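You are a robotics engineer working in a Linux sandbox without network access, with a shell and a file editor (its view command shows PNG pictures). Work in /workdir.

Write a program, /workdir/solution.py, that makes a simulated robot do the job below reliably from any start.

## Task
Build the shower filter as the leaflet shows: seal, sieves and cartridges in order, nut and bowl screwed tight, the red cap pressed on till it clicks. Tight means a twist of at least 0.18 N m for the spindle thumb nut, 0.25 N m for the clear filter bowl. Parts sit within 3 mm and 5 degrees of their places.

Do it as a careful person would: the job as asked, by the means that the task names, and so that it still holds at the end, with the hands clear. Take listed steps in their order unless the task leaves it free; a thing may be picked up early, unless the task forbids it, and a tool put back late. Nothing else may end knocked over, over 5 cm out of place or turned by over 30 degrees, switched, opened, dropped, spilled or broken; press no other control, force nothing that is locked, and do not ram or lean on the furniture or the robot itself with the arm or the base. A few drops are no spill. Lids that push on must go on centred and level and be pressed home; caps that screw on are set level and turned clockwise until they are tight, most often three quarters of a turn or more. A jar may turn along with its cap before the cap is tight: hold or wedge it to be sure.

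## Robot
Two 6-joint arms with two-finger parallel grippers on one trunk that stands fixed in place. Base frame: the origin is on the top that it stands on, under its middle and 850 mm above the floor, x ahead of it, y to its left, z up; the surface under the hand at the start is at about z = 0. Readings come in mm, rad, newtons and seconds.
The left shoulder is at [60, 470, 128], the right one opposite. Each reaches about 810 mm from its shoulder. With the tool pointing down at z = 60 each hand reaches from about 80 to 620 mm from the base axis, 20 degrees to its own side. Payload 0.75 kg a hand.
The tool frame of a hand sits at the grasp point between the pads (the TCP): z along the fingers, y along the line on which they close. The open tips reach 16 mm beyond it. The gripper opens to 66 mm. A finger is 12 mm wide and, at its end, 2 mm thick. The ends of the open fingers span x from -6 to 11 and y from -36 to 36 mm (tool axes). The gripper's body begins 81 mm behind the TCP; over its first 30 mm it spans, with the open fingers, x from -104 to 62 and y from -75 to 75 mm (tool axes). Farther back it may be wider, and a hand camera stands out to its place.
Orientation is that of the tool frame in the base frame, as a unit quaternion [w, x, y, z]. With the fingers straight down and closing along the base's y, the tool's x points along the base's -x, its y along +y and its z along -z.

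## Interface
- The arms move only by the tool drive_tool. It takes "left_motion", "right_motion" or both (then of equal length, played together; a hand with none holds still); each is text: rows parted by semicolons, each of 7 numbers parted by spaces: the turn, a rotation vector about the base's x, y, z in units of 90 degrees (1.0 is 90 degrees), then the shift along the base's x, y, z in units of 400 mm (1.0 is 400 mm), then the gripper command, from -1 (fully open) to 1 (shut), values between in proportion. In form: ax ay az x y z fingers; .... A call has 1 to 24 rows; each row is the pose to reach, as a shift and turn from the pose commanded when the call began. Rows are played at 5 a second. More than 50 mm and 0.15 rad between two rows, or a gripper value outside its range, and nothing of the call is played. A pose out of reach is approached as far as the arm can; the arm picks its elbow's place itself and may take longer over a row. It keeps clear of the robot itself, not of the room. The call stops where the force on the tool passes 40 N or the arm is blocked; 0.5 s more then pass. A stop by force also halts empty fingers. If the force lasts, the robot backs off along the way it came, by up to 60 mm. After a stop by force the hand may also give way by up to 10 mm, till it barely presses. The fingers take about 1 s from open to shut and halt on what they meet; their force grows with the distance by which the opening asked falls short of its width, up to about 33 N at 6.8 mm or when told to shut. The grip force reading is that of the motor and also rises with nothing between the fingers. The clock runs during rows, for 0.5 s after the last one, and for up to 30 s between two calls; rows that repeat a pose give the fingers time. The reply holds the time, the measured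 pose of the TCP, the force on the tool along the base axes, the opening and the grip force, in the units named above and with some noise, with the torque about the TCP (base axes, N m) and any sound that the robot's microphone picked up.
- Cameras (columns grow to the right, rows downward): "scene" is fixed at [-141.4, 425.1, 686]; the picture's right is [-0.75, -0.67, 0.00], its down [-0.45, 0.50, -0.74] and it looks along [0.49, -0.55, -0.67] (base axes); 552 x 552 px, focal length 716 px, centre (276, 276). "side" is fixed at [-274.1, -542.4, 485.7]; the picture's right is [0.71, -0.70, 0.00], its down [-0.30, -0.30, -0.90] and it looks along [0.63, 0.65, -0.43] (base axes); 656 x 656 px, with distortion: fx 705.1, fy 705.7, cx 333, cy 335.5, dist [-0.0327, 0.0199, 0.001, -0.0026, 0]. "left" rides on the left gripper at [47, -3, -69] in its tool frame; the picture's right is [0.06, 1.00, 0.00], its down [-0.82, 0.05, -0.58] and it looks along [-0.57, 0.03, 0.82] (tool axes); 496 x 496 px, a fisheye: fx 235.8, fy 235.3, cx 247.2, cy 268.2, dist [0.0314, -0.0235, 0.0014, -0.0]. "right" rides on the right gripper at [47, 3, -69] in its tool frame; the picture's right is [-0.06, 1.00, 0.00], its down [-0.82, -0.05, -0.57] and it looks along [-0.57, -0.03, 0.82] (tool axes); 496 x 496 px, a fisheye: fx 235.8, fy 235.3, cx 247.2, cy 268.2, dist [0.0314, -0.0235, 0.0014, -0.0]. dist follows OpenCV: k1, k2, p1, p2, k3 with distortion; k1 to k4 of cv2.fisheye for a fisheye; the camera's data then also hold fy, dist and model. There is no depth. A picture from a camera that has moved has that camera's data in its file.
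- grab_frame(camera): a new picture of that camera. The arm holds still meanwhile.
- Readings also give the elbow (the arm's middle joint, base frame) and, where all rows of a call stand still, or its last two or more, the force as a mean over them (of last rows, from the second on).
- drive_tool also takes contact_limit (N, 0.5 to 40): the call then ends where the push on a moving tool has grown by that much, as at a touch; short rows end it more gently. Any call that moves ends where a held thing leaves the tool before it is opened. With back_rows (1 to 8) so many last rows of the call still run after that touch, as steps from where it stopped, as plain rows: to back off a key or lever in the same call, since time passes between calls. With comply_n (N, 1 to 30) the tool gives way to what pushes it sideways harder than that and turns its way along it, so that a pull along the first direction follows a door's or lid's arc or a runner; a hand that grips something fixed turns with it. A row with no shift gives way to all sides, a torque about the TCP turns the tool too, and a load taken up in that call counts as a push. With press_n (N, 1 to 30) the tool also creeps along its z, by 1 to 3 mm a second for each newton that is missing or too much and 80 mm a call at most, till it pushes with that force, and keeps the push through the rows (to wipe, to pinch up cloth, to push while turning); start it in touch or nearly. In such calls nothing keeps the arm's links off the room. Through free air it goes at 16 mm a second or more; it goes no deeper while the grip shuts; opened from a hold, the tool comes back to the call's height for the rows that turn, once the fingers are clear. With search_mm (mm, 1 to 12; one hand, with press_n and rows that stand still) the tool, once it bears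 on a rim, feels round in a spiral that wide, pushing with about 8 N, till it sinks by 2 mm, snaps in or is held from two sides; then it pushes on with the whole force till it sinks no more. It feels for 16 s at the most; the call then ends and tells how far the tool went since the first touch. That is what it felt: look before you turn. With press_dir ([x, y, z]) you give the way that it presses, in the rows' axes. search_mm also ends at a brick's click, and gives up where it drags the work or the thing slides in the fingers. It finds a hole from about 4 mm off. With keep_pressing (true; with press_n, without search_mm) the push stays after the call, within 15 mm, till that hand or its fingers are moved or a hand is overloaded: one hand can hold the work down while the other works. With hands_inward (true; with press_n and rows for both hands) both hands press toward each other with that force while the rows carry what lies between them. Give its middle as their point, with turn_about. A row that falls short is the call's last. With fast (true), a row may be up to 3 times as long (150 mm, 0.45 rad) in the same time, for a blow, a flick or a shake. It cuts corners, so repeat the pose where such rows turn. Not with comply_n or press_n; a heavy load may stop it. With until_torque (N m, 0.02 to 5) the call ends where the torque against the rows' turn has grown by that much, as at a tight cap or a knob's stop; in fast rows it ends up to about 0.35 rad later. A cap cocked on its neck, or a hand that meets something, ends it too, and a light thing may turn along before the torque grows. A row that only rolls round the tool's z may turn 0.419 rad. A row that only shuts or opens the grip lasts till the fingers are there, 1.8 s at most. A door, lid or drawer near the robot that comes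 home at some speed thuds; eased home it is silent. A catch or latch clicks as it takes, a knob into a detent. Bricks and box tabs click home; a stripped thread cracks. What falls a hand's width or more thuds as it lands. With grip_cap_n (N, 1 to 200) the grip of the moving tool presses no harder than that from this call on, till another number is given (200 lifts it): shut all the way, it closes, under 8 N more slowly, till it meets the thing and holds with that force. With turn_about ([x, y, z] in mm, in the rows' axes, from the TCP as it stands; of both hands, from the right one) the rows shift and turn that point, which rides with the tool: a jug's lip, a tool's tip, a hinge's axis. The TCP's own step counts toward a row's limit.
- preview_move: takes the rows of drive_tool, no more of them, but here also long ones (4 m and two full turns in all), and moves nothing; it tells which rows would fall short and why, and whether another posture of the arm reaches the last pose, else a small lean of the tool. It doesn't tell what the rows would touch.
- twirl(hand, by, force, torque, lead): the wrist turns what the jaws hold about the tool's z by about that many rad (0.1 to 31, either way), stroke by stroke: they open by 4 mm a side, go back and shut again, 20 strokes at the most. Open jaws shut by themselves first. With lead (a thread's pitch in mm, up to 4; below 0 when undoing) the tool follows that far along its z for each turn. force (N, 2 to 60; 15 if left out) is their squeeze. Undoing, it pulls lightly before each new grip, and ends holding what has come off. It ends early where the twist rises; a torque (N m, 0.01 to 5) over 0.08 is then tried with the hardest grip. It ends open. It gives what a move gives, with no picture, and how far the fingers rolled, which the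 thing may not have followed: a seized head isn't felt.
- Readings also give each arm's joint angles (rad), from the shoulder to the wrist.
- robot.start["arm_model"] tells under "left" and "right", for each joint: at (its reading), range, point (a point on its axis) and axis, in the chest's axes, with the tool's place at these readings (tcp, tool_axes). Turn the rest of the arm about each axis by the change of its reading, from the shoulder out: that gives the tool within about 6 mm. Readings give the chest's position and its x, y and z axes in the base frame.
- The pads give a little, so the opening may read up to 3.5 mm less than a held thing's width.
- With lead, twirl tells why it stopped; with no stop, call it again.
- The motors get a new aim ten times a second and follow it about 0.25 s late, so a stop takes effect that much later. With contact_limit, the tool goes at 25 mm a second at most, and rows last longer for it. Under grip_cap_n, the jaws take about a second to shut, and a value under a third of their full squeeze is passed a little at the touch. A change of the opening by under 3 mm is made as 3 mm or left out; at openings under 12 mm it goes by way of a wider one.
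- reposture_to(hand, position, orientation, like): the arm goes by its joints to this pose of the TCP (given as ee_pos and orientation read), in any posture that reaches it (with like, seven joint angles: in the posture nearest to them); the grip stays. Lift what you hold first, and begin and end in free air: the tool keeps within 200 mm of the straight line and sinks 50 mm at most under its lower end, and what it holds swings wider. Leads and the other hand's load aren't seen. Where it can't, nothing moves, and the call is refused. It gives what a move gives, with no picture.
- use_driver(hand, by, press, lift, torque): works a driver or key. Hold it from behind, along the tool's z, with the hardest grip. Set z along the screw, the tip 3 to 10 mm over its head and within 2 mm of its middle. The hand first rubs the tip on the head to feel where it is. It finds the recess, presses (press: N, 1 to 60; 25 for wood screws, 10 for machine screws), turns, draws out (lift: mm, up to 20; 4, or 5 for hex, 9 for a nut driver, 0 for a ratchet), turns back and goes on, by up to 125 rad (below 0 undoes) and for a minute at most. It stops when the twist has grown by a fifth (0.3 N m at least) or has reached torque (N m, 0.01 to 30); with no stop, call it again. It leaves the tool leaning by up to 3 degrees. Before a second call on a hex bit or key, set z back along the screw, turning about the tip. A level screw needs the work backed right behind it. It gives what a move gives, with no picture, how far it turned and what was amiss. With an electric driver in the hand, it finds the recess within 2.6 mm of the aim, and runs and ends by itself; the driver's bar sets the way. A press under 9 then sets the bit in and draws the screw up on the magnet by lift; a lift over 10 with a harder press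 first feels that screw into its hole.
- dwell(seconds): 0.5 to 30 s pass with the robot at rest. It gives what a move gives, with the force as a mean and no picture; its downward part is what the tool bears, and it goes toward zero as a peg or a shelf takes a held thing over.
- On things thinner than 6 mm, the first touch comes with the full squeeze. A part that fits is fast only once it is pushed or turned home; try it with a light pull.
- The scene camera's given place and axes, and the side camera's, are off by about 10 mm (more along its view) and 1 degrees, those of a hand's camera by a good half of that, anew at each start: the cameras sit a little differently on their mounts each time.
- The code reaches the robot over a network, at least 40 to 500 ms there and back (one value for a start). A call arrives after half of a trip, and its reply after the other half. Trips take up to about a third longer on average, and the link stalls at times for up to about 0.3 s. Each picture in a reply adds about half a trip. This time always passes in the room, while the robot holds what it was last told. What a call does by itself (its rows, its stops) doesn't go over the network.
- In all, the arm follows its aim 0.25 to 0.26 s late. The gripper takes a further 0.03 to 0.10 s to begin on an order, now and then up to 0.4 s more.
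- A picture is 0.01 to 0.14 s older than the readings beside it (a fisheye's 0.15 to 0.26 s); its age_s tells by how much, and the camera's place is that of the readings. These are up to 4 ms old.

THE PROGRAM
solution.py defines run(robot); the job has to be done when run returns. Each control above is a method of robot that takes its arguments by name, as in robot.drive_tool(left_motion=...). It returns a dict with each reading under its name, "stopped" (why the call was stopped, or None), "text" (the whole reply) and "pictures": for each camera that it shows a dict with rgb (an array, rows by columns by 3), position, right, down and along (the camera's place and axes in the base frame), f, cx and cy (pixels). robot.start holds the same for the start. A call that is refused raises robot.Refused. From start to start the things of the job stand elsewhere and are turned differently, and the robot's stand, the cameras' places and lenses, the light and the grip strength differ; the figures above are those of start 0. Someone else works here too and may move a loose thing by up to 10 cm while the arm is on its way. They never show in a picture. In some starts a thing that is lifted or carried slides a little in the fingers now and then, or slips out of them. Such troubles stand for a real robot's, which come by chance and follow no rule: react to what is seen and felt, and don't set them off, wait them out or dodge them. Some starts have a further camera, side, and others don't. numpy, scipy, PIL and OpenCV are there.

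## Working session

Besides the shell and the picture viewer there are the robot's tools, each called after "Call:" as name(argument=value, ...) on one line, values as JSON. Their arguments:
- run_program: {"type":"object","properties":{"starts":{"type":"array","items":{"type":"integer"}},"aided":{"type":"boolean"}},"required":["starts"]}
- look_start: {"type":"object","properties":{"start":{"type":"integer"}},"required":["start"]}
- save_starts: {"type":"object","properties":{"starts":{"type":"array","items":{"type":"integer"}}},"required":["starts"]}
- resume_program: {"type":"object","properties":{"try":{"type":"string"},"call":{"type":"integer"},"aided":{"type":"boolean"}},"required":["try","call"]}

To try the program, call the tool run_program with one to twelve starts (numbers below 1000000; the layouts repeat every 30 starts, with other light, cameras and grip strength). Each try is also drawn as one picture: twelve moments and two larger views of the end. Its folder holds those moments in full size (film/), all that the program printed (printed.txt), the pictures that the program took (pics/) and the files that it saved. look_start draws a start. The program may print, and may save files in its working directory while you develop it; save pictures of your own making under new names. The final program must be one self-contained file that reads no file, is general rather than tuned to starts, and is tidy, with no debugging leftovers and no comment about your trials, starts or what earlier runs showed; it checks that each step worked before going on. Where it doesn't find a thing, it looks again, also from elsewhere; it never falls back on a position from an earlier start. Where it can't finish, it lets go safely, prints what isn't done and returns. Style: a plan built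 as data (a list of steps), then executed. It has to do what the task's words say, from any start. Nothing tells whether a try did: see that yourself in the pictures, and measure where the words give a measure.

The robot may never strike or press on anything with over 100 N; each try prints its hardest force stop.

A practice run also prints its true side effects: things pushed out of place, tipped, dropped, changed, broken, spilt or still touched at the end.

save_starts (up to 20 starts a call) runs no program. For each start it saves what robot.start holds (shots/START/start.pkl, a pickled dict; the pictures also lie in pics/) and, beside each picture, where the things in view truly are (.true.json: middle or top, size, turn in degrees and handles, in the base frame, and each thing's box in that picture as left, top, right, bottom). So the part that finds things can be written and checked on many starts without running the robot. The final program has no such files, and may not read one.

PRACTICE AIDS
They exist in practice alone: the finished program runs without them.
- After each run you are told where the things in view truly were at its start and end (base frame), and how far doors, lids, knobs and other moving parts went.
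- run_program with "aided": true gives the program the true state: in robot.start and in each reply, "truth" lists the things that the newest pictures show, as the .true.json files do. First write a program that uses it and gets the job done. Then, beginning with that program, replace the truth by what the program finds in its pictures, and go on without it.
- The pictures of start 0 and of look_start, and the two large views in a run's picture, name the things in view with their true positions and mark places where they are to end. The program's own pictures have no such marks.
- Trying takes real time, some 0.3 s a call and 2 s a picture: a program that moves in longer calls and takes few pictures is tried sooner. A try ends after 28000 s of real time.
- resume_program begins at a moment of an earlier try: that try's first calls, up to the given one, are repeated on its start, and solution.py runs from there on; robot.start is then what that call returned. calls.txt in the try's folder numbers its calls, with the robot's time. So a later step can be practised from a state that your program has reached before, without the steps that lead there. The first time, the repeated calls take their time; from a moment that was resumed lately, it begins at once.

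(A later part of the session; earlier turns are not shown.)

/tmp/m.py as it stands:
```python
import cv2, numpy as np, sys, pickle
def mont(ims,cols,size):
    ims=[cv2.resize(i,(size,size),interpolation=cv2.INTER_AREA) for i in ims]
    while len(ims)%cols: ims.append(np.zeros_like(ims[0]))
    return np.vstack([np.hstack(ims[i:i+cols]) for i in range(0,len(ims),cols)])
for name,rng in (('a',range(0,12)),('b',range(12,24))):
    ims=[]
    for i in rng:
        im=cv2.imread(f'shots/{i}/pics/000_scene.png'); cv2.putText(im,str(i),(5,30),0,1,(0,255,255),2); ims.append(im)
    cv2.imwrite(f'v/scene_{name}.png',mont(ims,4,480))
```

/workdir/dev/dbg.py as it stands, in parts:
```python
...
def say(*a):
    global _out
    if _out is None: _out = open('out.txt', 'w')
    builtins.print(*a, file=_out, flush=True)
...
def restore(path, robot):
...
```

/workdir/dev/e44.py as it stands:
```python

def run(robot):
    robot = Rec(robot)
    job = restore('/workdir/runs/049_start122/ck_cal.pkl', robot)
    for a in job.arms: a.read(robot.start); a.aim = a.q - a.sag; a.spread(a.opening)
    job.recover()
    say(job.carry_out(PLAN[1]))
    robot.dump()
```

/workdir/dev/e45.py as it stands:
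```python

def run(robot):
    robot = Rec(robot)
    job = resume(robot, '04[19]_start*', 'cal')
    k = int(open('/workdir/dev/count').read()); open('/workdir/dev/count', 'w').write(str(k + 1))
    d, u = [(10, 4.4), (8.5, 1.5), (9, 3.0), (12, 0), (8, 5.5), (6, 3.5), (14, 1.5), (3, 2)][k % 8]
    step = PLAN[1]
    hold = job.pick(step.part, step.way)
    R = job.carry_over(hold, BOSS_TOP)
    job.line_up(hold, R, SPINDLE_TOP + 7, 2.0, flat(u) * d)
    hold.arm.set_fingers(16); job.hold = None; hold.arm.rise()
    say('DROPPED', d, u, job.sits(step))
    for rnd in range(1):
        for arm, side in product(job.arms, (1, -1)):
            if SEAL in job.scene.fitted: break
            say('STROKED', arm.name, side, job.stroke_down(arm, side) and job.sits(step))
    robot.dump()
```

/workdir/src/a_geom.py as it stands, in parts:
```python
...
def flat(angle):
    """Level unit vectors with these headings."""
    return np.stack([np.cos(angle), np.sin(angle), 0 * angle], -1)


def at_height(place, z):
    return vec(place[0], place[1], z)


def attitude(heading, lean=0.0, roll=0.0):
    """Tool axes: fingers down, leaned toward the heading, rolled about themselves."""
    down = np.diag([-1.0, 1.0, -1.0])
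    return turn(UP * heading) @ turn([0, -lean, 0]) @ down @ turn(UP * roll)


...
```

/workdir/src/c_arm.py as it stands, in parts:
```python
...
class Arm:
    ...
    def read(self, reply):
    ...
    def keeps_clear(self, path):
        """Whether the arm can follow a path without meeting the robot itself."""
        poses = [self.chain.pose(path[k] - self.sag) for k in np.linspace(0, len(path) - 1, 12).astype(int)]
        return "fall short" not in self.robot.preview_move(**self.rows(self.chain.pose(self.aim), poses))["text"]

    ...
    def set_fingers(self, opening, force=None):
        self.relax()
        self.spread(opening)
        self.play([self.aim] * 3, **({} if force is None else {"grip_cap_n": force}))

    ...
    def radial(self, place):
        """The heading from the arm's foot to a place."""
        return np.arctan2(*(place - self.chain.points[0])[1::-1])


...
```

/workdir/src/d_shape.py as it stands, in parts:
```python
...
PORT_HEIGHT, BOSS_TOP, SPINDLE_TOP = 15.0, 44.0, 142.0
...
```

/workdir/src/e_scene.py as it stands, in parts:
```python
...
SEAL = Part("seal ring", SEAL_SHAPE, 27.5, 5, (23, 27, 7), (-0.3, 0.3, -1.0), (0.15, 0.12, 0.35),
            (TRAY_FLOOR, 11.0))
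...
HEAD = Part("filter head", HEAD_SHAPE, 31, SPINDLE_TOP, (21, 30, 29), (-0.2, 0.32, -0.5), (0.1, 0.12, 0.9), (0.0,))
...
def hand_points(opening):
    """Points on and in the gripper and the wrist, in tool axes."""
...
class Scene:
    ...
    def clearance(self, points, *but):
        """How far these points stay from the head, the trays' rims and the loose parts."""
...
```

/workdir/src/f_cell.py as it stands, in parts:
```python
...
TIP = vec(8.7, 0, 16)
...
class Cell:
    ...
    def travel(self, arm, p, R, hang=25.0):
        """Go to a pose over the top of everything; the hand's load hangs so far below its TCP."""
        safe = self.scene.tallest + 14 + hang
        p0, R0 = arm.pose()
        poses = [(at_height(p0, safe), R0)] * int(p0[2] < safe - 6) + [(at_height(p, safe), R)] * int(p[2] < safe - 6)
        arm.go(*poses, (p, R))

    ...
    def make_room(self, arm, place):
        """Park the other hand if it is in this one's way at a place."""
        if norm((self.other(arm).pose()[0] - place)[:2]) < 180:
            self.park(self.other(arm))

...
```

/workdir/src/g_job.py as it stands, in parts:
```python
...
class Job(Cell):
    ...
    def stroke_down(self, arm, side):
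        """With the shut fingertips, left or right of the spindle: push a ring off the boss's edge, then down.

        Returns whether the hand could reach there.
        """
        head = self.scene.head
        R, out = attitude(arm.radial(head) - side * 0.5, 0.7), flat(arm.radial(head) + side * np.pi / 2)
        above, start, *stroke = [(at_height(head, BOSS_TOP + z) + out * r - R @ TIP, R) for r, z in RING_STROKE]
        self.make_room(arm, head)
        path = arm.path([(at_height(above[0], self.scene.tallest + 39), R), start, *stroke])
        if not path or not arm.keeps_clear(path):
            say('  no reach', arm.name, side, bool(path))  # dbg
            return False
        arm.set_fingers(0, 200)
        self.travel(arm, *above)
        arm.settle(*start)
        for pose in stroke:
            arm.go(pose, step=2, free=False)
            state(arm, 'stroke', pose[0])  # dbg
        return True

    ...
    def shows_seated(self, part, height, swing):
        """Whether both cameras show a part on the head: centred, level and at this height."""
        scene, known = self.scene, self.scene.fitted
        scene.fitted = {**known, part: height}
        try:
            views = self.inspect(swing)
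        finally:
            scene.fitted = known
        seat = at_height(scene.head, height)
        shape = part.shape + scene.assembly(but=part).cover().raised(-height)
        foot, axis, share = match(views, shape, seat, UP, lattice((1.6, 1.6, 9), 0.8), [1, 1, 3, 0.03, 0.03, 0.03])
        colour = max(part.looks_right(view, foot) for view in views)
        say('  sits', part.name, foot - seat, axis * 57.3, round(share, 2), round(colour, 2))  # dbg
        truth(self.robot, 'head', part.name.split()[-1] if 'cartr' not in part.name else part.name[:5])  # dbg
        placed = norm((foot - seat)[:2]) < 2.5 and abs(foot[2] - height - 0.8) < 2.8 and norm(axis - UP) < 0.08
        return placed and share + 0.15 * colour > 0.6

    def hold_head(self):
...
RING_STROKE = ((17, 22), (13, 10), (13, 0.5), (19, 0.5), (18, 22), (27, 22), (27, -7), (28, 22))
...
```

View /workdir/runs/058_start116/film.png

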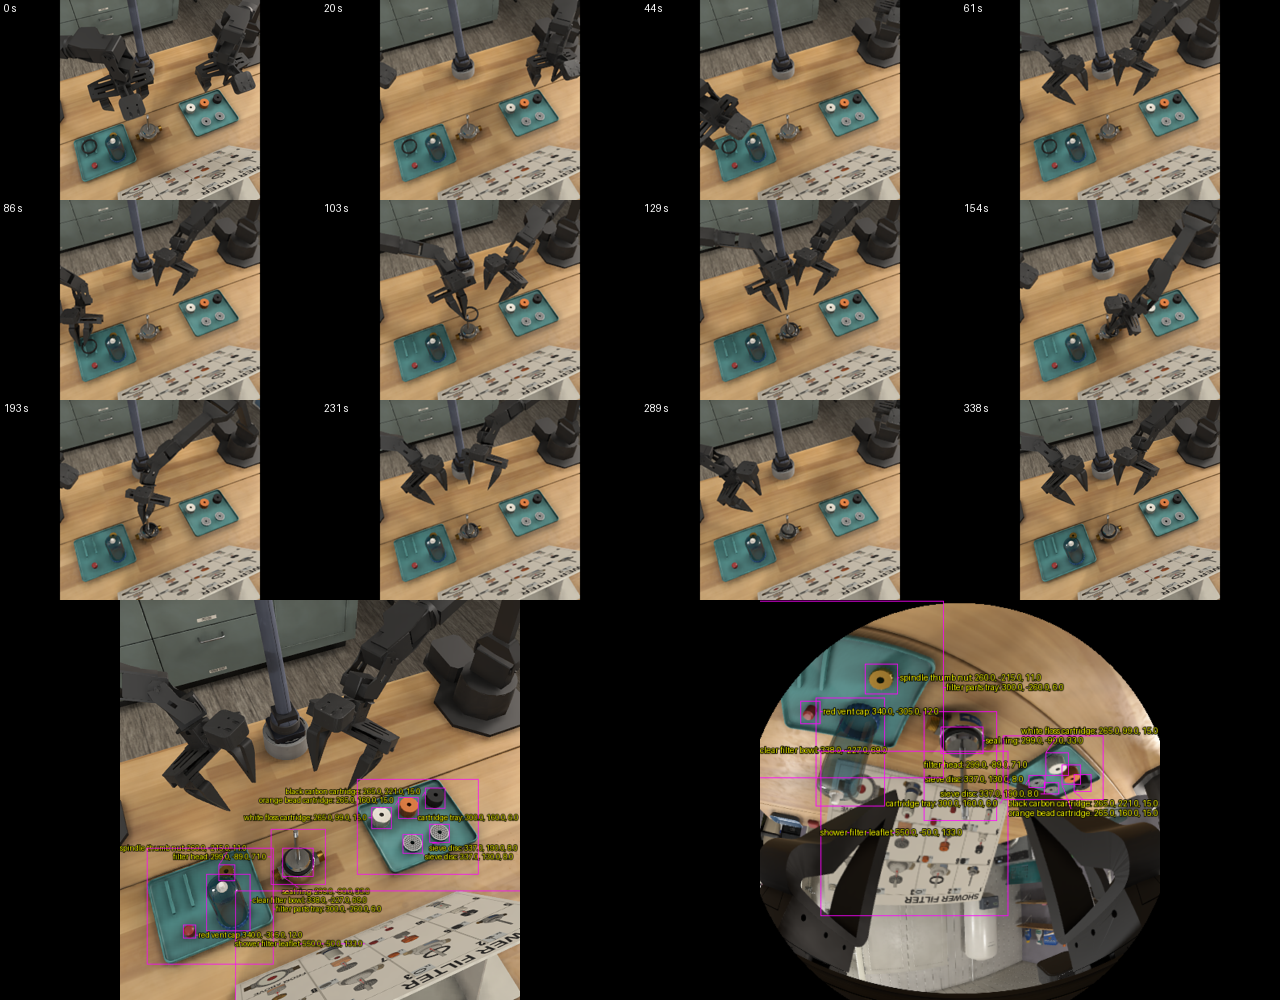

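```bash
cd /workdir && cat src/e_scene.py && grep -n "def hand_points" -A16 src/*.py
```

```text
# ---------------------------------------------------------------- finding the parts

CELL, SIGHT, SURE = 2.0, 360.0, 0.5
PAPER = vec(-0.2, 0.3)
TABLE = lattice((240, 460, 0), CELL).reshape(461, 241, 3) + vec(280, 0, 0)


def tint(rgb):
    """Redness, blueness and brightness on a log scale."""
    r, g, b = np.moveaxis(rgb + 10, -1, 0)
    return np.log(np.stack([r / g, b / g, (r + g + b) / 3], -1))


def tints(view, points):
    """The tints at these points against that of the table, and whether the points show."""
    uv = view.pixels(TABLE[::6, ::6])
    table = view.sample(uv)[view.shows(uv)]
    uv = view.pixels(points)
    return tint(view.sample(uv)) - tint(np.median(table[warmth(table) > 10], 0)), view.shows(uv)


@dataclass(eq=False)
class Part:
    """A loose round part.

    Its face is the ring (inner, outer, height) that shows its colour; rests are the heights it can have in a tray;
    close_up is its shape as a hand sees it between its own fingers, where that differs.
    """

    name: str
    shape: Shape
    radius: float
    height: float
    face: tuple
    colour: tuple
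    leeway: tuple = (0.08, 0.1, 0.3)
    rests: tuple = (TRAY_FLOOR,)
    close_up: Shape = None

    def likeness(self, tints):
        return np.exp(-0.5 * (((tints - self.colour) / self.leeway) ** 2).sum(-1))

    def looks_right(self, view, foot):
        """How well the colour of the face fits, with the part standing here."""
        inner, outer, height = self.face
        ring = flat(np.arange(24) * np.pi / 12) * (inner + outer) / 2
        colours, seen = tints(view, foot + UP * height + ring)
        return np.percentile(self.likeness(colours)[seen], 70) if seen.sum() > 5 else 0.0

    def supports(self, view, near):
        """The heights at which the part can stand here, going by the colour of the ground before it."""
        toward = np.arctan2(*(view.eye - near)[1::-1]) + np.linspace(-1.5, 1.5, 16)
        colours, seen = tints(view, at_height(near, TRAY_FLOOR) + flat(toward) * (self.radius + 7))
        teal, wood = np.sum(seen & (colours[:, 0] < -0.42)), np.sum(seen & (norm(colours[:, :2]) < 0.15))
        return self.rests * int(teal >= wood) + (0.0,) * int(wood >= teal)

    def spots(self, view, count=4):
        """Where a picture shows patches of this part's colour and size, off the leaflet, the best first."""
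        inner, outer, height = self.face
        colours, seen = tints(view, TABLE + UP * (height + TRAY_FLOOR))
        r = norm(lattice((40, 40, 0), CELL)).reshape(41, 41)
        face, around = (r >= inner) & (r <= outer), np.abs(r - self.radius - 6) < 3
        kernel = face / face.sum() - 0.7 * around / around.sum()
        score = cv2.filter2D((self.likeness(colours) * seen).astype(np.float32), -1, kernel)
        peaks = (score == cv2.dilate(score, np.ones((11, 11)))) & (score > 0.08)
        peaks &= norm(TABLE - view.eye) < SIGHT
        paper = (np.abs(colours[..., :2] - PAPER) < 0.13).all(-1) & seen
        peaks &= cv2.blur(1.0 * paper, (55, 55)) < 0.6 * cv2.blur(1.0 * seen, (55, 55))
        return TABLE[peaks][np.argsort(-score[peaks])[:count]] + UP * TRAY_FLOOR


SEAL = Part("seal ring", SEAL_SHAPE, 27.5, 5, (23, 27, 7), (-0.3, 0.3, -1.0), (0.15, 0.12, 0.35),
            (TRAY_FLOOR, 11.0))
LOWER_SIEVE = Part("lower sieve", SIEVE_SHAPE, 18, 8, (6, 16, 8), (-0.2, 0.33, -0.05), close_up=SIEVE_CLOSE_UP)
UPPER_SIEVE = replace(LOWER_SIEVE, name="upper sieve")
WHITE = Part("white cartridge", CARTRIDGE_SHAPE, 18, 22, (6, 16, 22), (-0.19, 0.3, 0.34), (0.09, 0.12, 0.15),
             close_up=CARTRIDGE_CLOSE_UP)
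BLACK = replace(WHITE, name="black cartridge", colour=(-0.19, 0.33, -0.85), leeway=(0.08, 0.1, 0.3))
ORANGE = replace(WHITE, name="orange cartridge", colour=(0.3, -0.24, 0.0), leeway=(0.1, 0.13, 0.3))
NUT = Part("thumb nut", NUT_SHAPE, 13.5, 14, (5, 11, 14), (-0.03, -0.38, -0.06), (0.16, 0.22, 0.45))
BOWL = Part("bowl", BOWL_SHAPE, 27.5, 130, (22, 27, 8), (-0.68, 0.48, -0.9), (0.2, 0.14, 0.35))
CAP = Part("red cap", CAP_SHAPE, 9, 16, (0, 7, 13), (0.6, 0.3, -0.5), (0.22, 0.13, 0.4))
HEAD = Part("filter head", HEAD_SHAPE, 31, SPINDLE_TOP, (21, 30, 29), (-0.2, 0.32, -0.5), (0.1, 0.12, 0.9), (0.0,))
LOOK_ALIKES = {WHITE: LOWER_SIEVE, LOWER_SIEVE: WHITE, UPPER_SIEVE: WHITE}
PARTS = (SEAL, LOWER_SIEVE, WHITE, BLACK, ORANGE, UPPER_SIEVE, NUT, BOWL, CAP)


def hand_points(opening):
    """Points on and in the gripper and the wrist, in tool axes."""
    def taper(near, far, counts):
        boxes = np.linspace(near, far, counts[2])
        return np.array([(x, y, z) for x0, x1, y0, y1, z in boxes
                         for x in np.linspace(x0, x1, counts[0]) for y in np.linspace(y0, y1, counts[1])])

    finger = np.vstack([taper((-1, 9, 0, 3, 16), (-18, 18, 0, 19, -25), (4, 2, 8)),
                        taper((-18, 18, 0, 19, -25), (-30, 25, 0, 42, -80), (4, 3, 6))]) + vec(0, opening / 2, 0)
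    return np.vstack([finger, finger * vec(1, -1, 1),
                      taper((35, 64, -20, 20, -58), (35, 64, -20, 20, -80), (3, 4, 2)),
                      taper((-104, 62, -75, 75, -81), (-104, 62, -75, 75, -111), (12, 11, 2)),
                      taper((-45, 45, -45, 45, -125), (-45, 45, -45, 45, -240), (6, 6, 8))])


class Scene:
    """Where the head and the loose parts stand, and at what heights the others sit on the head."""

    def __init__(self, trays=()):
        self.trays, self.places, self.fitted, self.ports = trays, {}, {}, None

    @property
    def head(self):
        return self.places[HEAD]

    @property
    def loose(self):
        return [part for part in PARTS if part not in self.fitted]

    @property
    def tallest(self):
        return max([SPINDLE_TOP] + [z + part.height for part, z in self.fitted.items()])

    def shape(self, part):
        return self.assembly() if part is HEAD else part.shape

    def assembly(self, but=None):
        """The head with what sits on it; an edge that two parts share counts once."""
        shape, feet = HEAD_SHAPE, {part: z for part, z in self.fitted.items() if part is not but}
        for part, z in feet.items():
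            piece = part.shape.raised(z)
            piece.rims = [rim for rim in piece.rims if rim[0] < 15 or rim[1] == z or rim[1] not in feet.values()]
            shape += piece
        return shape

    def confirm(self, views, part, near, reach=6):
        """How sure it is that the part stands about here, and just where."""
        found, ray = [], near + UP * part.face[2] - views[0].eye
        for z in part.supports(views[0], near):
            start = near + ray * (z - near[2]) / ray[2] * (part is not HEAD)
            foot, _, share = match(views, self.shape(part), at_height(start, z), UP,
                                   lattice((reach, reach, 0), 0.8), STANDING, 2)
            colour = max(part.looks_right(view, foot) for view in views)
            found.append((share * colour ** 0.25, at_height(foot, z)))
        return max(found, key=lambda item: item[0])

    def in_sight(self, view, part):
        rim = self.places[part] + UP * part.face[2] + flat(np.arange(8) * np.pi / 4) * part.radius
        return norm(rim - view.eye).max() < SIGHT and view.shows(view.pixels(rim)).mean() > 0.8

    def could_stand(self, view, part, spot):
        """Whether a spot is free for a part, and not just something tall seen against the table."""
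        for other, place in self.places.items():
            rival, tall = other.colour == part.colour or other is HEAD, other.height > max(100, part.height)
            if other is not part and rival and norm((spot - place)[:2]) < other.radius + part.radius - 8:
                return False
            if tall and self.shape(other).hides(spot[None] + UP * part.face[2] - place, view.eye - place)[0]:
                return False
        return True

    def is_other(self, view, part, foot, sureness):
        """Whether a part that looks much the same fits this place better."""
        other = LOOK_ALIKES.get(part)
        return other and self.confirm([view], other, foot + UP * (part.face[2] - other.face[2]))[0] > sureness

    def find(self, view, part, ruled_out=()):
        """Look for a part where it last stood, then all over the picture; returns whether it shows."""
        found = []
        if part in self.places and self.in_sight(view, part):
            found.append(self.confirm([view], part, self.places[part]))
        if not found or found[0][0] < SURE + 0.15:
            for spot in part.spots(view):
                if self.could_stand(view, part, spot):
                    sureness, foot = self.confirm([view], part, spot)
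                    found.append((sureness - 0.05, foot))
        for sureness, foot in sorted(found, key=lambda item: -item[0]):
            say('   find', part.name, round(sureness, 2), foot, len(found))  # dbg
            if sureness < SURE:
                break
            untried = all(norm((foot - place)[:2]) > 12 for place in ruled_out)
            if untried and not self.is_other(view, part, foot, sureness):
                self.places[part] = foot
                return True
        return False

    def review(self, view, but=None):
        """Bring the places of the things that a picture should show up to date."""
        for part in [HEAD] * (HEAD not in self.places) + sorted(self.loose, key=lambda part: -part.height):
            if part is not but and (part not in self.places or self.in_sight(view, part)):
                self.find(view, part)

    def find_ports(self, views):
        """Find the heading of the head's brass ports, the one from its left port to its middle."""
        headings = np.radians(np.arange(-180, 0, 1.0))
        along, across = flat(headings)[:, None], flat(headings + np.pi / 2)[:, None]
        spots = lattice((3, 9, 0), (3, 1.5, 1)) + vec(44, 0, 0)
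        points = spots[:, :1] * along + spots[:, 1:2] * across
        score = 0
        for view in views:
            colours, seen = tints(view, self.head + UP * PORT_HEIGHT + np.hstack([points, -points]))
            score += (np.clip(-colours[..., 1] - 0.15, 0, 0.3) * seen).mean(1)
        self.ports = headings[score.argmax()]

    def clearance(self, points, *but):
        """How far these points stay from the head, the trays' rims and the loose parts."""
        posts = [(self.places[part], part.radius, self.places[part][2] + part.height)
                 for part in self.loose if part in self.places and part not in but]
        if HEAD not in but:
            posts += [(self.head, 31, BOSS_TOP), (self.head, 28 if BOWL in self.fitted else 19, self.tallest)]
            posts += [(self.head + flat(self.ports) * r, 13, 28) for r in (-40, 40)]
        gaps = [np.maximum(norm((points - place)[:, :2]) - radius, points[:, 2] - top) for place, radius, top in posts]
        for tray in self.trays:
            beyond = (np.abs((points - at_height(tray, 0)) @ turn(UP * tray[2]))[:, :2] - TRAY_HALF).max(1)
            gaps.append(np.maximum(np.abs(beyond + 2) - 2, points[:, 2] - TRAY_RIM))
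        return np.min(gaps)
src/e_scene.py:90:def hand_points(opening):
src/e_scene.py-91-    """Points on and in the gripper and the wrist, in tool axes."""
src/e_scene.py-92-    def taper(near, far, counts):
src/e_scene.py-93-        boxes = np.linspace(near, far, counts[2])
src/e_scene.py-94-        return np.array([(x, y, z) for x0, x1, y0, y1, z in boxes
src/e_scene.py-95-                         for x in np.linspace(x0, x1, counts[0]) for y in np.linspace(y0, y1, counts[1])])
src/e_scene.py-96-
src/e_scene.py-97-    finger = np.vstack([taper((-1, 9, 0, 3, 16), (-18, 18, 0, 19, -25), (4, 2, 8)),
src/e_scene.py-98-                        taper((-18, 18, 0, 19, -25), (-30, 25, 0, 42, -80), (4, 3, 6))]) + vec(0, opening / 2, 0)
src/e_scene.py-99-    return np.vstack([finger, finger * vec(1, -1, 1),
src/e_scene.py-100-                      taper((35, 64, -20, 20, -58), (35, 64, -20, 20, -80), (3, 4, 2)),
src/e_scene.py-101-                      taper((-104, 62, -75, 75, -81), (-104, 62, -75, 75, -111), (12, 11, 2)),
src/e_scene.py-102-                      taper((-45, 45, -45, 45, -125), (-45, 45, -45, 45, -240), (6, 6, 8))])
src/e_scene.py-103-
src/e_scene.py-104-
src/e_scene.py-105-class Scene:
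src/e_scene.py-106-    """Where the head and the loose parts stand, and at what heights the others sit on the head."""
```

```bash
cd /workdir && for p in 'seal ring' 'lower sieve' 'white' 'black' 'orange' 'upper sieve' 'thumb nut' 'bowl' 'red cap'; do echo "$p: $(cat runs/04[19]_start*/out.txt | grep "  sits $p" | awk '{printf "%.2f\n", $(NF-1)+0.15*$NF}' | sort -n | head -14 | tr '\n' ' ')"; done
```

```text
seal ring: 0.40 0.40 0.43 0.44 0.45 0.47 0.48 0.48 0.51 0.51 0.73 0.74 0.75 0.78 
lower sieve: 0.82 0.83 0.83 0.85 0.86 0.86 0.86 0.86 0.88 0.88 0.89 0.90 0.90 0.90 
white: 0.97 0.98 1.00 1.01 1.01 1.01 1.02 1.03 1.03 1.03 1.03 1.04 1.04 1.04 
black: 0.77 0.81 0.81 0.84 0.85 0.86 0.86 0.86 0.87 0.88 0.88 0.88 0.89 0.90 
orange: 0.35 0.35 0.36 0.40 0.90 0.91 0.92 0.94 0.94 0.95 0.95 0.95 0.96 0.97 
upper sieve: 0.61 0.61 0.62 0.62 0.63 0.65 0.67 0.68 0.69 0.70 0.85 0.85 0.89 0.89 
thumb nut: 0.70 0.71 0.73 0.73 0.73 0.74 0.74 0.75 0.75 0.76 0.76 0.76 0.77 0.77 
bowl: 0.19 0.21 0.76 0.78 0.78 0.79 0.79 0.79 0.79 0.79 0.79 0.80 0.80 0.80 
red cap: 0.91 0.92 0.93 0.94 0.95 0.96 0.96 0.97 0.97 0.98 0.98 0.99 0.99 1.00 
```

```bash
cd /workdir && grep -H -A4 "  sits upper sieve" runs/04[19]_start*/out.txt | grep -v 'truth filter\|wringer' | awk '/sits upper/{s=$(NF-1)+0.15*$NF; show=(s<0.8)?4:0} show>0{print; show--}' | cut -c1-150 | head -60
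```

```text
runs/041_start109/out.txt:  sits upper sieve [ 0.4 -0.3 -7.8] [ 0.3  0.1 57.3] 0.61 0.0
runs/041_start109/out.txt-   truth sieve disc [330.0, 200.0, 8.0] [4.0, 12.0] yaw -97.0 tilt 0 
runs/041_start109/out.txt-   truth sieve disc [306.0, -87.0, 48.0] [44.0, 52.0] yaw -89.0 tilt 0 
runs/041_start109/out.txt-   head [306.7 -84.3   0.7] moved [ 0.4 -0.   0.7] 0.51
runs/041_start109/out.txt:  sits upper sieve [-0.2 -0.3 -7.6] [ 0.1  0.4 57.3] 0.62 0.0
runs/041_start109/out.txt-   truth sieve disc [330.0, 200.0, 8.0] [4.0, 12.0] yaw -97.0 tilt 0 
runs/041_start109/out.txt-   truth sieve disc [306.0, -87.0, 48.0] [44.0, 52.0] yaw -89.0 tilt 0 
runs/041_start109/out.txt-   find upper sieve 0.79 [328.  202.8   4. ] 1
runs/041_start112/out.txt:  sits upper sieve [-0.3 -0.4 -7.6] [ 0.2  0.5 57.3] 0.69 0.0
runs/041_start112/out.txt-   truth sieve disc [341.0, 230.0, 8.0] [4.0, 12.0] yaw -180.0 tilt 180 
runs/041_start112/out.txt-   truth sieve disc [288.0, -71.0, 48.0] [44.0, 52.0] yaw -90.0 tilt 0 
runs/041_start112/out.txt-   head [287.3 -72.9   1. ] moved [ 0.1 -0.2  1. ] 0.51
runs/041_start112/out.txt:  sits upper sieve [-0.7 -0.2 -7.2] [-0.1 -0.2 57.3] 0.61 0.0
runs/041_start112/out.txt-   truth sieve disc [341.0, 230.0, 8.0] [4.0, 12.0] yaw -180.0 tilt 180 
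runs/041_start112/out.txt-   truth sieve disc [288.0, -71.0, 48.0] [44.0, 52.0] yaw -90.0 tilt 0 
runs/041_start112/out.txt-   find upper sieve 0.8 [340.4 229.5   4. ] 4
runs/041_start112/out.txt:  sits upper sieve [-0.5 -0.  -7.6] [ 0.1 -0.2 57.3] 0.68 0.0
runs/041_start112/out.txt-   head [287.  -72.9   1. ] moved [-0.2 -0.1  1. ] 0.51
runs/041_start112/out.txt:  sits upper sieve [-0.2 -0.2 -7.3] [ 0.1 -0.2 57.3] 0.67 0.0
runs/041_start112/out.txt-   find upper sieve 0.78 [342.1 228.5   4. ] 1
runs/041_start112/out.txt-  close up upper sieve [341.7 228.3   4. ] [-0.4 -0.2  0. ] 0.77
runs/041_start112/out.txt-  477 l down [-0.8  0.3 -0.1] F [0.4 0.  1.3] M [-1.  8. -9.] w 48.4 0.1  
runs/041_start114/out.txt:  sits upper sieve [-0.4 -0.3 -7.4] [ 0.2 -0.1 57.3] 0.7 0.0
runs/041_start114/out.txt-   truth sieve disc [281.0, -89.0, 48.0] [44.0, 52.0] yaw -92.0 tilt 0 
runs/041_start114/out.txt-   truth sieve disc [342.0, 131.0, 8.0] [4.0, 12.0] yaw -90.0 tilt 0 
runs/041_start114/out.txt-   head [280.3 -91.3   1.1] moved [0.4 0.1 1.1] 0.5
runs/041_start114/out.txt:  sits upper sieve [-0.4 -0.5 -7.2] [-0.4 -0.4 57.3] 0.65 0.0
runs/041_start114/out.txt-   truth sieve disc [281.0, -89.0, 48.0] [44.0, 52.0] yaw -92.0 tilt 0 
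runs/041_start114/out.txt-   truth sieve disc [342.0, 131.0, 8.0] [4.0, 12.0] yaw -90.0 tilt 0 
runs/041_start114/out.txt-   find upper sieve 0.84 [342.7 128.7   4. ] 1
runs/041_start115/out.txt:  sits upper sieve [-0.1 -0.2 -7.3] [ 0.   0.3 57.3] 0.63 0.0
runs/041_start115/out.txt-   truth sieve disc [334.0, 189.0, 8.0] [4.0, 12.0] yaw -84.0 tilt 0 
runs/041_start115/out.txt-   truth sieve disc [292.0, -56.0, 48.0] [44.0, 52.0] yaw -88.0 tilt 0 
runs/041_start115/out.txt-   head [294.1 -55.3   1.1] moved [-0.2 -0.1  1.1] 0.5
runs/041_start115/out.txt:  sits upper sieve [-0.2 -0.4 -7.4] [ 0.2  0.5 57.3] 0.62 0.0
runs/041_start115/out.txt-   truth sieve disc [334.0, 189.0, 8.0] [4.0, 12.0] yaw -84.0 tilt 0 
runs/041_start115/out.txt-   truth sieve disc [292.0, -56.0, 48.0] [44.0, 52.0] yaw -88.0 tilt 0 
runs/041_start115/out.txt-   find upper sieve 0.79 [338.1 188.7   4. ] 1
```

```bash
cd /workdir && cat > /tmp/p.py <<'EOF'
p='/workdir/src/g_job.py'
s=open(p).read()
a=s.index("        Returns whether the hand could reach there."); b=s.index("        arm.set_fingers(0, 200)\n        self.travel(arm, *above)")
new='''        Returns whether the hand had the room and the reach for that.
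        """
        scene, head = self.scene, self.scene.head
        R, out = attitude(arm.radial(head) - side * 0.5, 0.7), flat(arm.radial(head) + side * np.pi / 2)
        above, start, *stroke = [(at_height(head, BOSS_TOP + z) + out * r - R @ TIP, R) for r, z in RING_STROKE]
        room = min(scene.clearance(p + hand_points(0) @ R.T, HEAD, SEAL) for p, _ in stroke)
        self.make_room(arm, head)
        path = arm.path([(at_height(above[0], scene.tallest + 39), R), start, *stroke])
        say('  room', arm.name, side, room, bool(path))  # dbg
        if room < 10 or not path or not arm.keeps_clear(path):
            return False
'''
s=s[:a]+new+s[b:]
s=s.replace("share + 0.15 * colour > 0.6\n","share + 0.15 * colour > 0.63\n")
open(p,'w').write(s)
open('/workdir/dev/count','w').write('1')
EOF
python3 /tmp/p.py && ./mk dev/e45.py && sed -n '/def lay_seal/,/def sits/p' src/g_job.py
```

```text
    def lay_seal(self, step):
        """Put the seal on the boss. One that is not on the table may have fallen onto the boss and hang there."""
        try:
            hold = self.pick(step.part, step.way)
        except Missing as trouble:
            print(f"{step.text}: {trouble}")
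            self.inspect()
            for arm, side in product(self.arms, (1, -1)):
                if self.stroke_down(arm, side) and self.sits(step):
                    break
        else:
            self.lower_onto_boss(hold)

    def stroke_down(self, arm, side):
        """With the shut fingertips, left or right of the spindle: push a ring off the boss's edge, then down.

        Returns whether the hand had the room and the reach for that.
        """
        scene, head = self.scene, self.scene.head
        R, out = attitude(arm.radial(head) - side * 0.5, 0.7), flat(arm.radial(head) + side * np.pi / 2)
        above, start, *stroke = [(at_height(head, BOSS_TOP + z) + out * r - R @ TIP, R) for r, z in RING_STROKE]
        room = min(scene.clearance(p + hand_points(0) @ R.T, HEAD, SEAL) for p, _ in stroke)
        self.make_room(arm, head)
        path = arm.path([(at_height(above[0], scene.tallest + 39), R), start, *stroke])
        say('  room', arm.name, side, room, bool(path))  # dbg
        if room < 10 or not path or not arm.keeps_clear(path):
            return False
        arm.set_fingers(0, 200)
        self.travel(arm, *above)
        arm.settle(*start)
        for pose in stroke:
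            arm.go(pose, step=2, free=False)
            state(arm, 'stroke', pose[0])  # dbg
        return True

    def sits(self, step):
```

Call:
resume_program(try="041_start116", call=45, aided=true)

```text
start 116: the program ran to its end; ended at 282 s after 128 calls; force stops 0; side effects: none; picture: runs/060_start116/film.png
truly, at the start (base frame, mm): filter head middle [298.0, -90.0, 71.0], turned -89.0 degrees; seal ring middle [265.0, -305.0, 14.0], turned -90.0 degrees; sieve disc middle [337.0, 190.0, 8.0], turned -90.0 degrees; sieve disc middle [337.0, 130.0, 8.0], turned -90.0 degrees; white floss cartridge middle [265.0, 99.0, 15.0], turned -90.0 degrees; black carbon cartridge middle [265.0, 221.0, 15.0], turned -90.0 degrees; orange bead cartridge middle [265.0, 160.0, 15.0], turned -90.0 degrees; spindle thumb nut middle [260.0, -215.0, 11.0], turned -90.0 degrees; clear filter bowl middle [332.0, -220.0, 69.0], turned -90.0 degrees; red vent cap middle [340.0, -305.0, 12.0], turned -90.0 degrees; cartridge tray middle [300.0, 160.0, 6.0], turned -90.0 degrees; filter parts tray middle [300.0, -260.0, 6.0], turned -90.0 degrees; shower filter leaflet middle [550.0, -50.0, 133.0], turned -90.0 degrees
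truly, at the end (base frame, mm): filter head middle [299.0, -92.0, 71.0], turned -89.0 degrees; seal ring middle [299.0, -92.0, 33.0], turned -78.0 degrees; sieve disc middle [337.0, 190.0, 8.0], turned -90.0 degrees; sieve disc middle [337.0, 130.0, 8.0], turned -90.0 degrees; white floss cartridge middle [265.0, 99.0, 15.0], turned -90.0 degrees; black carbon cartridge middle [265.0, 221.0, 15.0], turned -90.0 degrees; orange bead cartridge middle [265.0, 160.0, 15.0], turned -90.0 degrees; spindle thumb nut middle [260.0, -215.0, 11.0], turned -90.0 degrees; clear filter bowl middle [332.0, -220.0, 69.0], turned -90.0 degrees; red vent cap middle [340.0, -305.0, 12.0], turned -90.0 degrees; filter parts tray middle [300.0, -260.0, 6.0], turned -90.0 degrees; cartridge tray middle [300.0, 160.0, 6.0], turned -90.0 degrees; shower filter leaflet middle [550.0, -50.0, 133.0], turned -90.0 degrees
```

```bash
cd /workdir && grep -h 'room\|STROKED\|DROPPED\|truth seal' runs/060*/out.txt | cut -c1-130; ./mk dev/e44.py
```

```text
   truth seal ring [304.0, -77.0, 40.0] [19.0, 62.0] yaw -50.0 tilt 31 
   truth seal ring [304.0, -77.0, 40.0] [19.0, 62.0] yaw -50.0 tilt 31 
DROPPED 8.5 1.5 False
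  room left 1 50.852889436826445 True
   truth seal ring [305.0, -80.0, 40.0] [19.0, 61.0] yaw -49.0 tilt 33 
   truth seal ring [305.0, -80.0, 40.0] [19.0, 61.0] yaw -49.0 tilt 33 
STROKED left 1 False
  room left -1 54.194036561288755 True
   truth seal ring [306.0, -81.0, 40.0] [19.0, 61.0] yaw -56.0 tilt 34 
   truth seal ring [306.0, -81.0, 40.0] [19.0, 61.0] yaw -56.0 tilt 34 
STROKED left -1 False
  room right 1 37.512553132123244 True
   truth seal ring [299.0, -92.0, 33.0] [30.0, 35.0] yaw -78.0 tilt 0 
STROKED right 1 True
```

Call:
resume_program(try="049_start122", call=64)

```text
start 122: the program ran to its end; ended at 240 s after 86 calls; force stops 0; side effects: none; picture: runs/061_start122/film.png
truly, at the start (base frame, mm): filter head middle [278.0, -42.0, 71.0], turned -105.0 degrees; seal ring middle [265.0, -305.0, 14.0], turned -90.0 degrees; sieve disc middle [333.0, 191.0, 8.0], turned -93.0 degrees; sieve disc middle [330.0, 131.0, 8.0], turned -93.0 degrees; white floss cartridge middle [257.0, 103.0, 15.0], turned -93.0 degrees; black carbon cartridge middle [263.0, 225.0, 15.0], turned -93.0 degrees; orange bead cartridge middle [260.0, 164.0, 15.0], turned -93.0 degrees; spindle thumb nut middle [260.0, -215.0, 11.0], turned -90.0 degrees; clear filter bowl middle [332.0, -220.0, 69.0], turned -90.0 degrees; red vent cap middle [340.0, -305.0, 12.0], turned -90.0 degrees; shower filter leaflet middle [550.0, -50.0, 133.0], turned -90.0 degrees; cartridge tray middle [295.0, 163.0, 6.0], turned -93.0 degrees; filter parts tray middle [300.0, -260.0, 6.0], turned -90.0 degrees
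truly, at the end (base frame, mm): filter head middle [278.0, -42.0, 71.0], turned -105.0 degrees; seal ring middle [278.0, -43.0, 33.0], turned -39.0 degrees; sieve disc middle [333.0, 191.0, 8.0], turned -93.0 degrees; sieve disc middle [330.0, 131.0, 8.0], turned -93.0 degrees; white floss cartridge middle [257.0, 103.0, 15.0], turned -93.0 degrees; black carbon cartridge middle [263.0, 225.0, 15.0], turned -93.0 degrees; orange bead cartridge middle [260.0, 164.0, 15.0], turned -93.0 degrees; spindle thumb nut middle [260.0, -215.0, 11.0], turned -90.0 degrees; clear filter bowl middle [332.0, -220.0, 69.0], turned -90.0 degrees; red vent cap middle [340.0, -305.0, 12.0], turned -90.0 degrees; cartridge tray middle [295.0, 163.0, 6.0], turned -93.0 degrees; filter parts tray middle [300.0, -260.0, 6.0], turned -90.0 degrees; shower filter leaflet middle [550.0, -50.0, 133.0], turned -90.0 degrees; wringer bed middle [56.0, -50.0, -152.0], turned -90.0 degrees
lay the seal on the head: the seal ring is nowhere to be seen
```

```bash
cd /workdir; grep -v '   find' runs/061*/out.txt | cut -c1-130; cat runs/061*/printed.txt; ./fin
```

```text
HEARD 2 thud
STEP lay the seal on the head 0
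   head [280.8 -40.2   0.3] moved [ 0.1 -0.5  0.3] 0.54
  room left 1 36.28440831244971 True
  71 l stroke [ 0.  -1.   7.2] F [ 0.7 -1.6  1.7] M [ 7.  8. -6.] w 0.0 20.8  
  72 l stroke [-0.2 -2.6  9. ] F [-3.1  3.5  1.2] M [-3. -6.  7.] w 0.0 20.8  
  73 l stroke [-0.1 -0.6 -6.4] F [-0.2 -0.9 -3.2] M [-7. -5. 10.] w 0.0 21.8  
  74 l stroke [-0.8 -2.  -2.5] F [ 1.6 -1.6 -0.9] M [ 5.  3. -2.] w 0.0 21.4  
  75 l stroke [-0.3 -0.6  7.3] F [ 0.  -0.9  1.7] M [  4.   5. -11.] w 0.0 21.1  
  76 l stroke [ 0.  -0.1 -7. ] F [-0.8  1.  -2.6] M [-8. -5.  7.] w 0.0 21.6  
   head [281.2 -40.3   0.4] moved [ 0.4 -0.1  0.4] 0.63
  sits seal ring [ 0.3 -0.3  0.4] [-1.1 -0.1 57.3] 0.82 0.54
   head [281.1 -40.1   0.4] moved [-0.1  0.2  0.4] 0.6
  sits seal ring [ 0.5 -0.3  0.3] [-1.1 -0.6 57.3] 0.84 0.47
True
lay the seal on the head: the seal ring is nowhere to be seen
```

```bash
cd /workdir && cat src/*.py dev/dbg.py > /tmp/m.py && cat >> /tmp/m.py <<'EOF'

import glob
for d in sorted(glob.glob('/workdir/runs/04[19]_start*')):
    job = restore(d + '/ck_cal.pkl', None); scene = job.scene; head = scene.head; row = []
    for arm, side in product(job.arms, (1, -1)):
        R, out = attitude(arm.radial(head) - side * 0.5, 0.7), flat(arm.radial(head) + side * np.pi / 2)
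        above, start, *stroke = [(at_height(head, BOSS_TOP + z) + out * r - R @ TIP, R) for r, z in RING_STROKE]
        row.append(round(min(scene.clearance(p + hand_points(0) @ R.T, HEAD, SEAL) for p, _ in stroke)))
    print(d[-8:], row)
EOF
python3 /tmp/m.py; ./fin; awk 'length>120' solution.py; grep -n 'dbg\|say(\|state(\|truth\|open(' solution.py; python3 - <<'EOF'
import ast,re
s=open('/workdir/solution.py').read(); t=ast.parse(s)
names=[]
for n in ast.walk(t):
    if isinstance(n,(ast.FunctionDef,ast.ClassDef)): names.append(n.name)
    if isinstance(n,(ast.Import,ast.ImportFrom)): names+= [a.asname or a.name for a in n.names]
    if isinstance(n,ast.Name) and isinstance(n.ctx,ast.Store): names.append(n.id)
print('used once:',[n for n in set(names) if len(re.findall(r'\b'+n+r'\b',s))<2])
EOF
wc -l solution.py; sed -n 1,30p solution.py
```

```text
start109 [59, 53, 34, -24]
start110 [32, 46, 48, 11]
start111 [39, 51, 58, 4]
start112 [46, 54, 43, -25]
start113 [42, 51, 53, 0]
start114 [56, 51, 42, -24]
start115 [46, 51, 46, -18]
start116 [51, 55, 40, -27]
start117 [46, 58, 46, -23]
start118 [51, 52, 40, -15]
start119 [52, 58, 42, -25]
start120 [48, 48, 23, -23]
start121 [40, 51, 60, 6]
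start122 [36, 51, 62, 10]
start123 [46, 51, 46, -10]
start124 [46, 51, 25, -25]
start125 [39, 46, 46, 0]
start126 [47, 58, 46, -24]
start145 [46, 51, 46, -18]
start146 [51, 55, 40, -27]
start147 [46, 58, 46, -23]
start148 [51, 51, 41, -15]
start149 [52, 58, 42, -26]
used once: ['__add__']
1580 solution.py
"""Builds the shower filter: seal, sieves and cartridges, thumb nut, bowl, vent cap.

Lengths are in mm and angles in rad unless a name says otherwise.
"""
from dataclasses import dataclass, replace
from itertools import product

import cv2
import numpy as np
from scipy.spatial.transform import Rotation

UP = np.array([0.0, 0.0, 1.0])
HANDS = ("left", "right")


class Mishap(Exception):
    """Something went amiss that another attempt may put right."""


class Missing(Mishap):
    """A part does not stand anywhere on the table."""


# ---------------------------------------------------------------- geometry

def vec(*values):
    return np.array(values, float)


def norm(v):
```

```bash
cd /workdir && ./fin && cp solution.py keep/final_v3.py && mkdir -p keep/src_v3 && cp src/*.py keep/src_v3/ && ls runs | sed 's/.*start//' | sort -nu | tr '\n' ' '
```

```text
0 1 2 3 4 5 7 8 9 10 11 12 13 14 16 39 91 92 94 96 98 105 107 108 109 110 111 112 113 114 115 116 117 118 119 120 121 122 123 124 125 126 127 135 136 137 138 139 140 141 142 143 144 145 146 147 148 149 
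```

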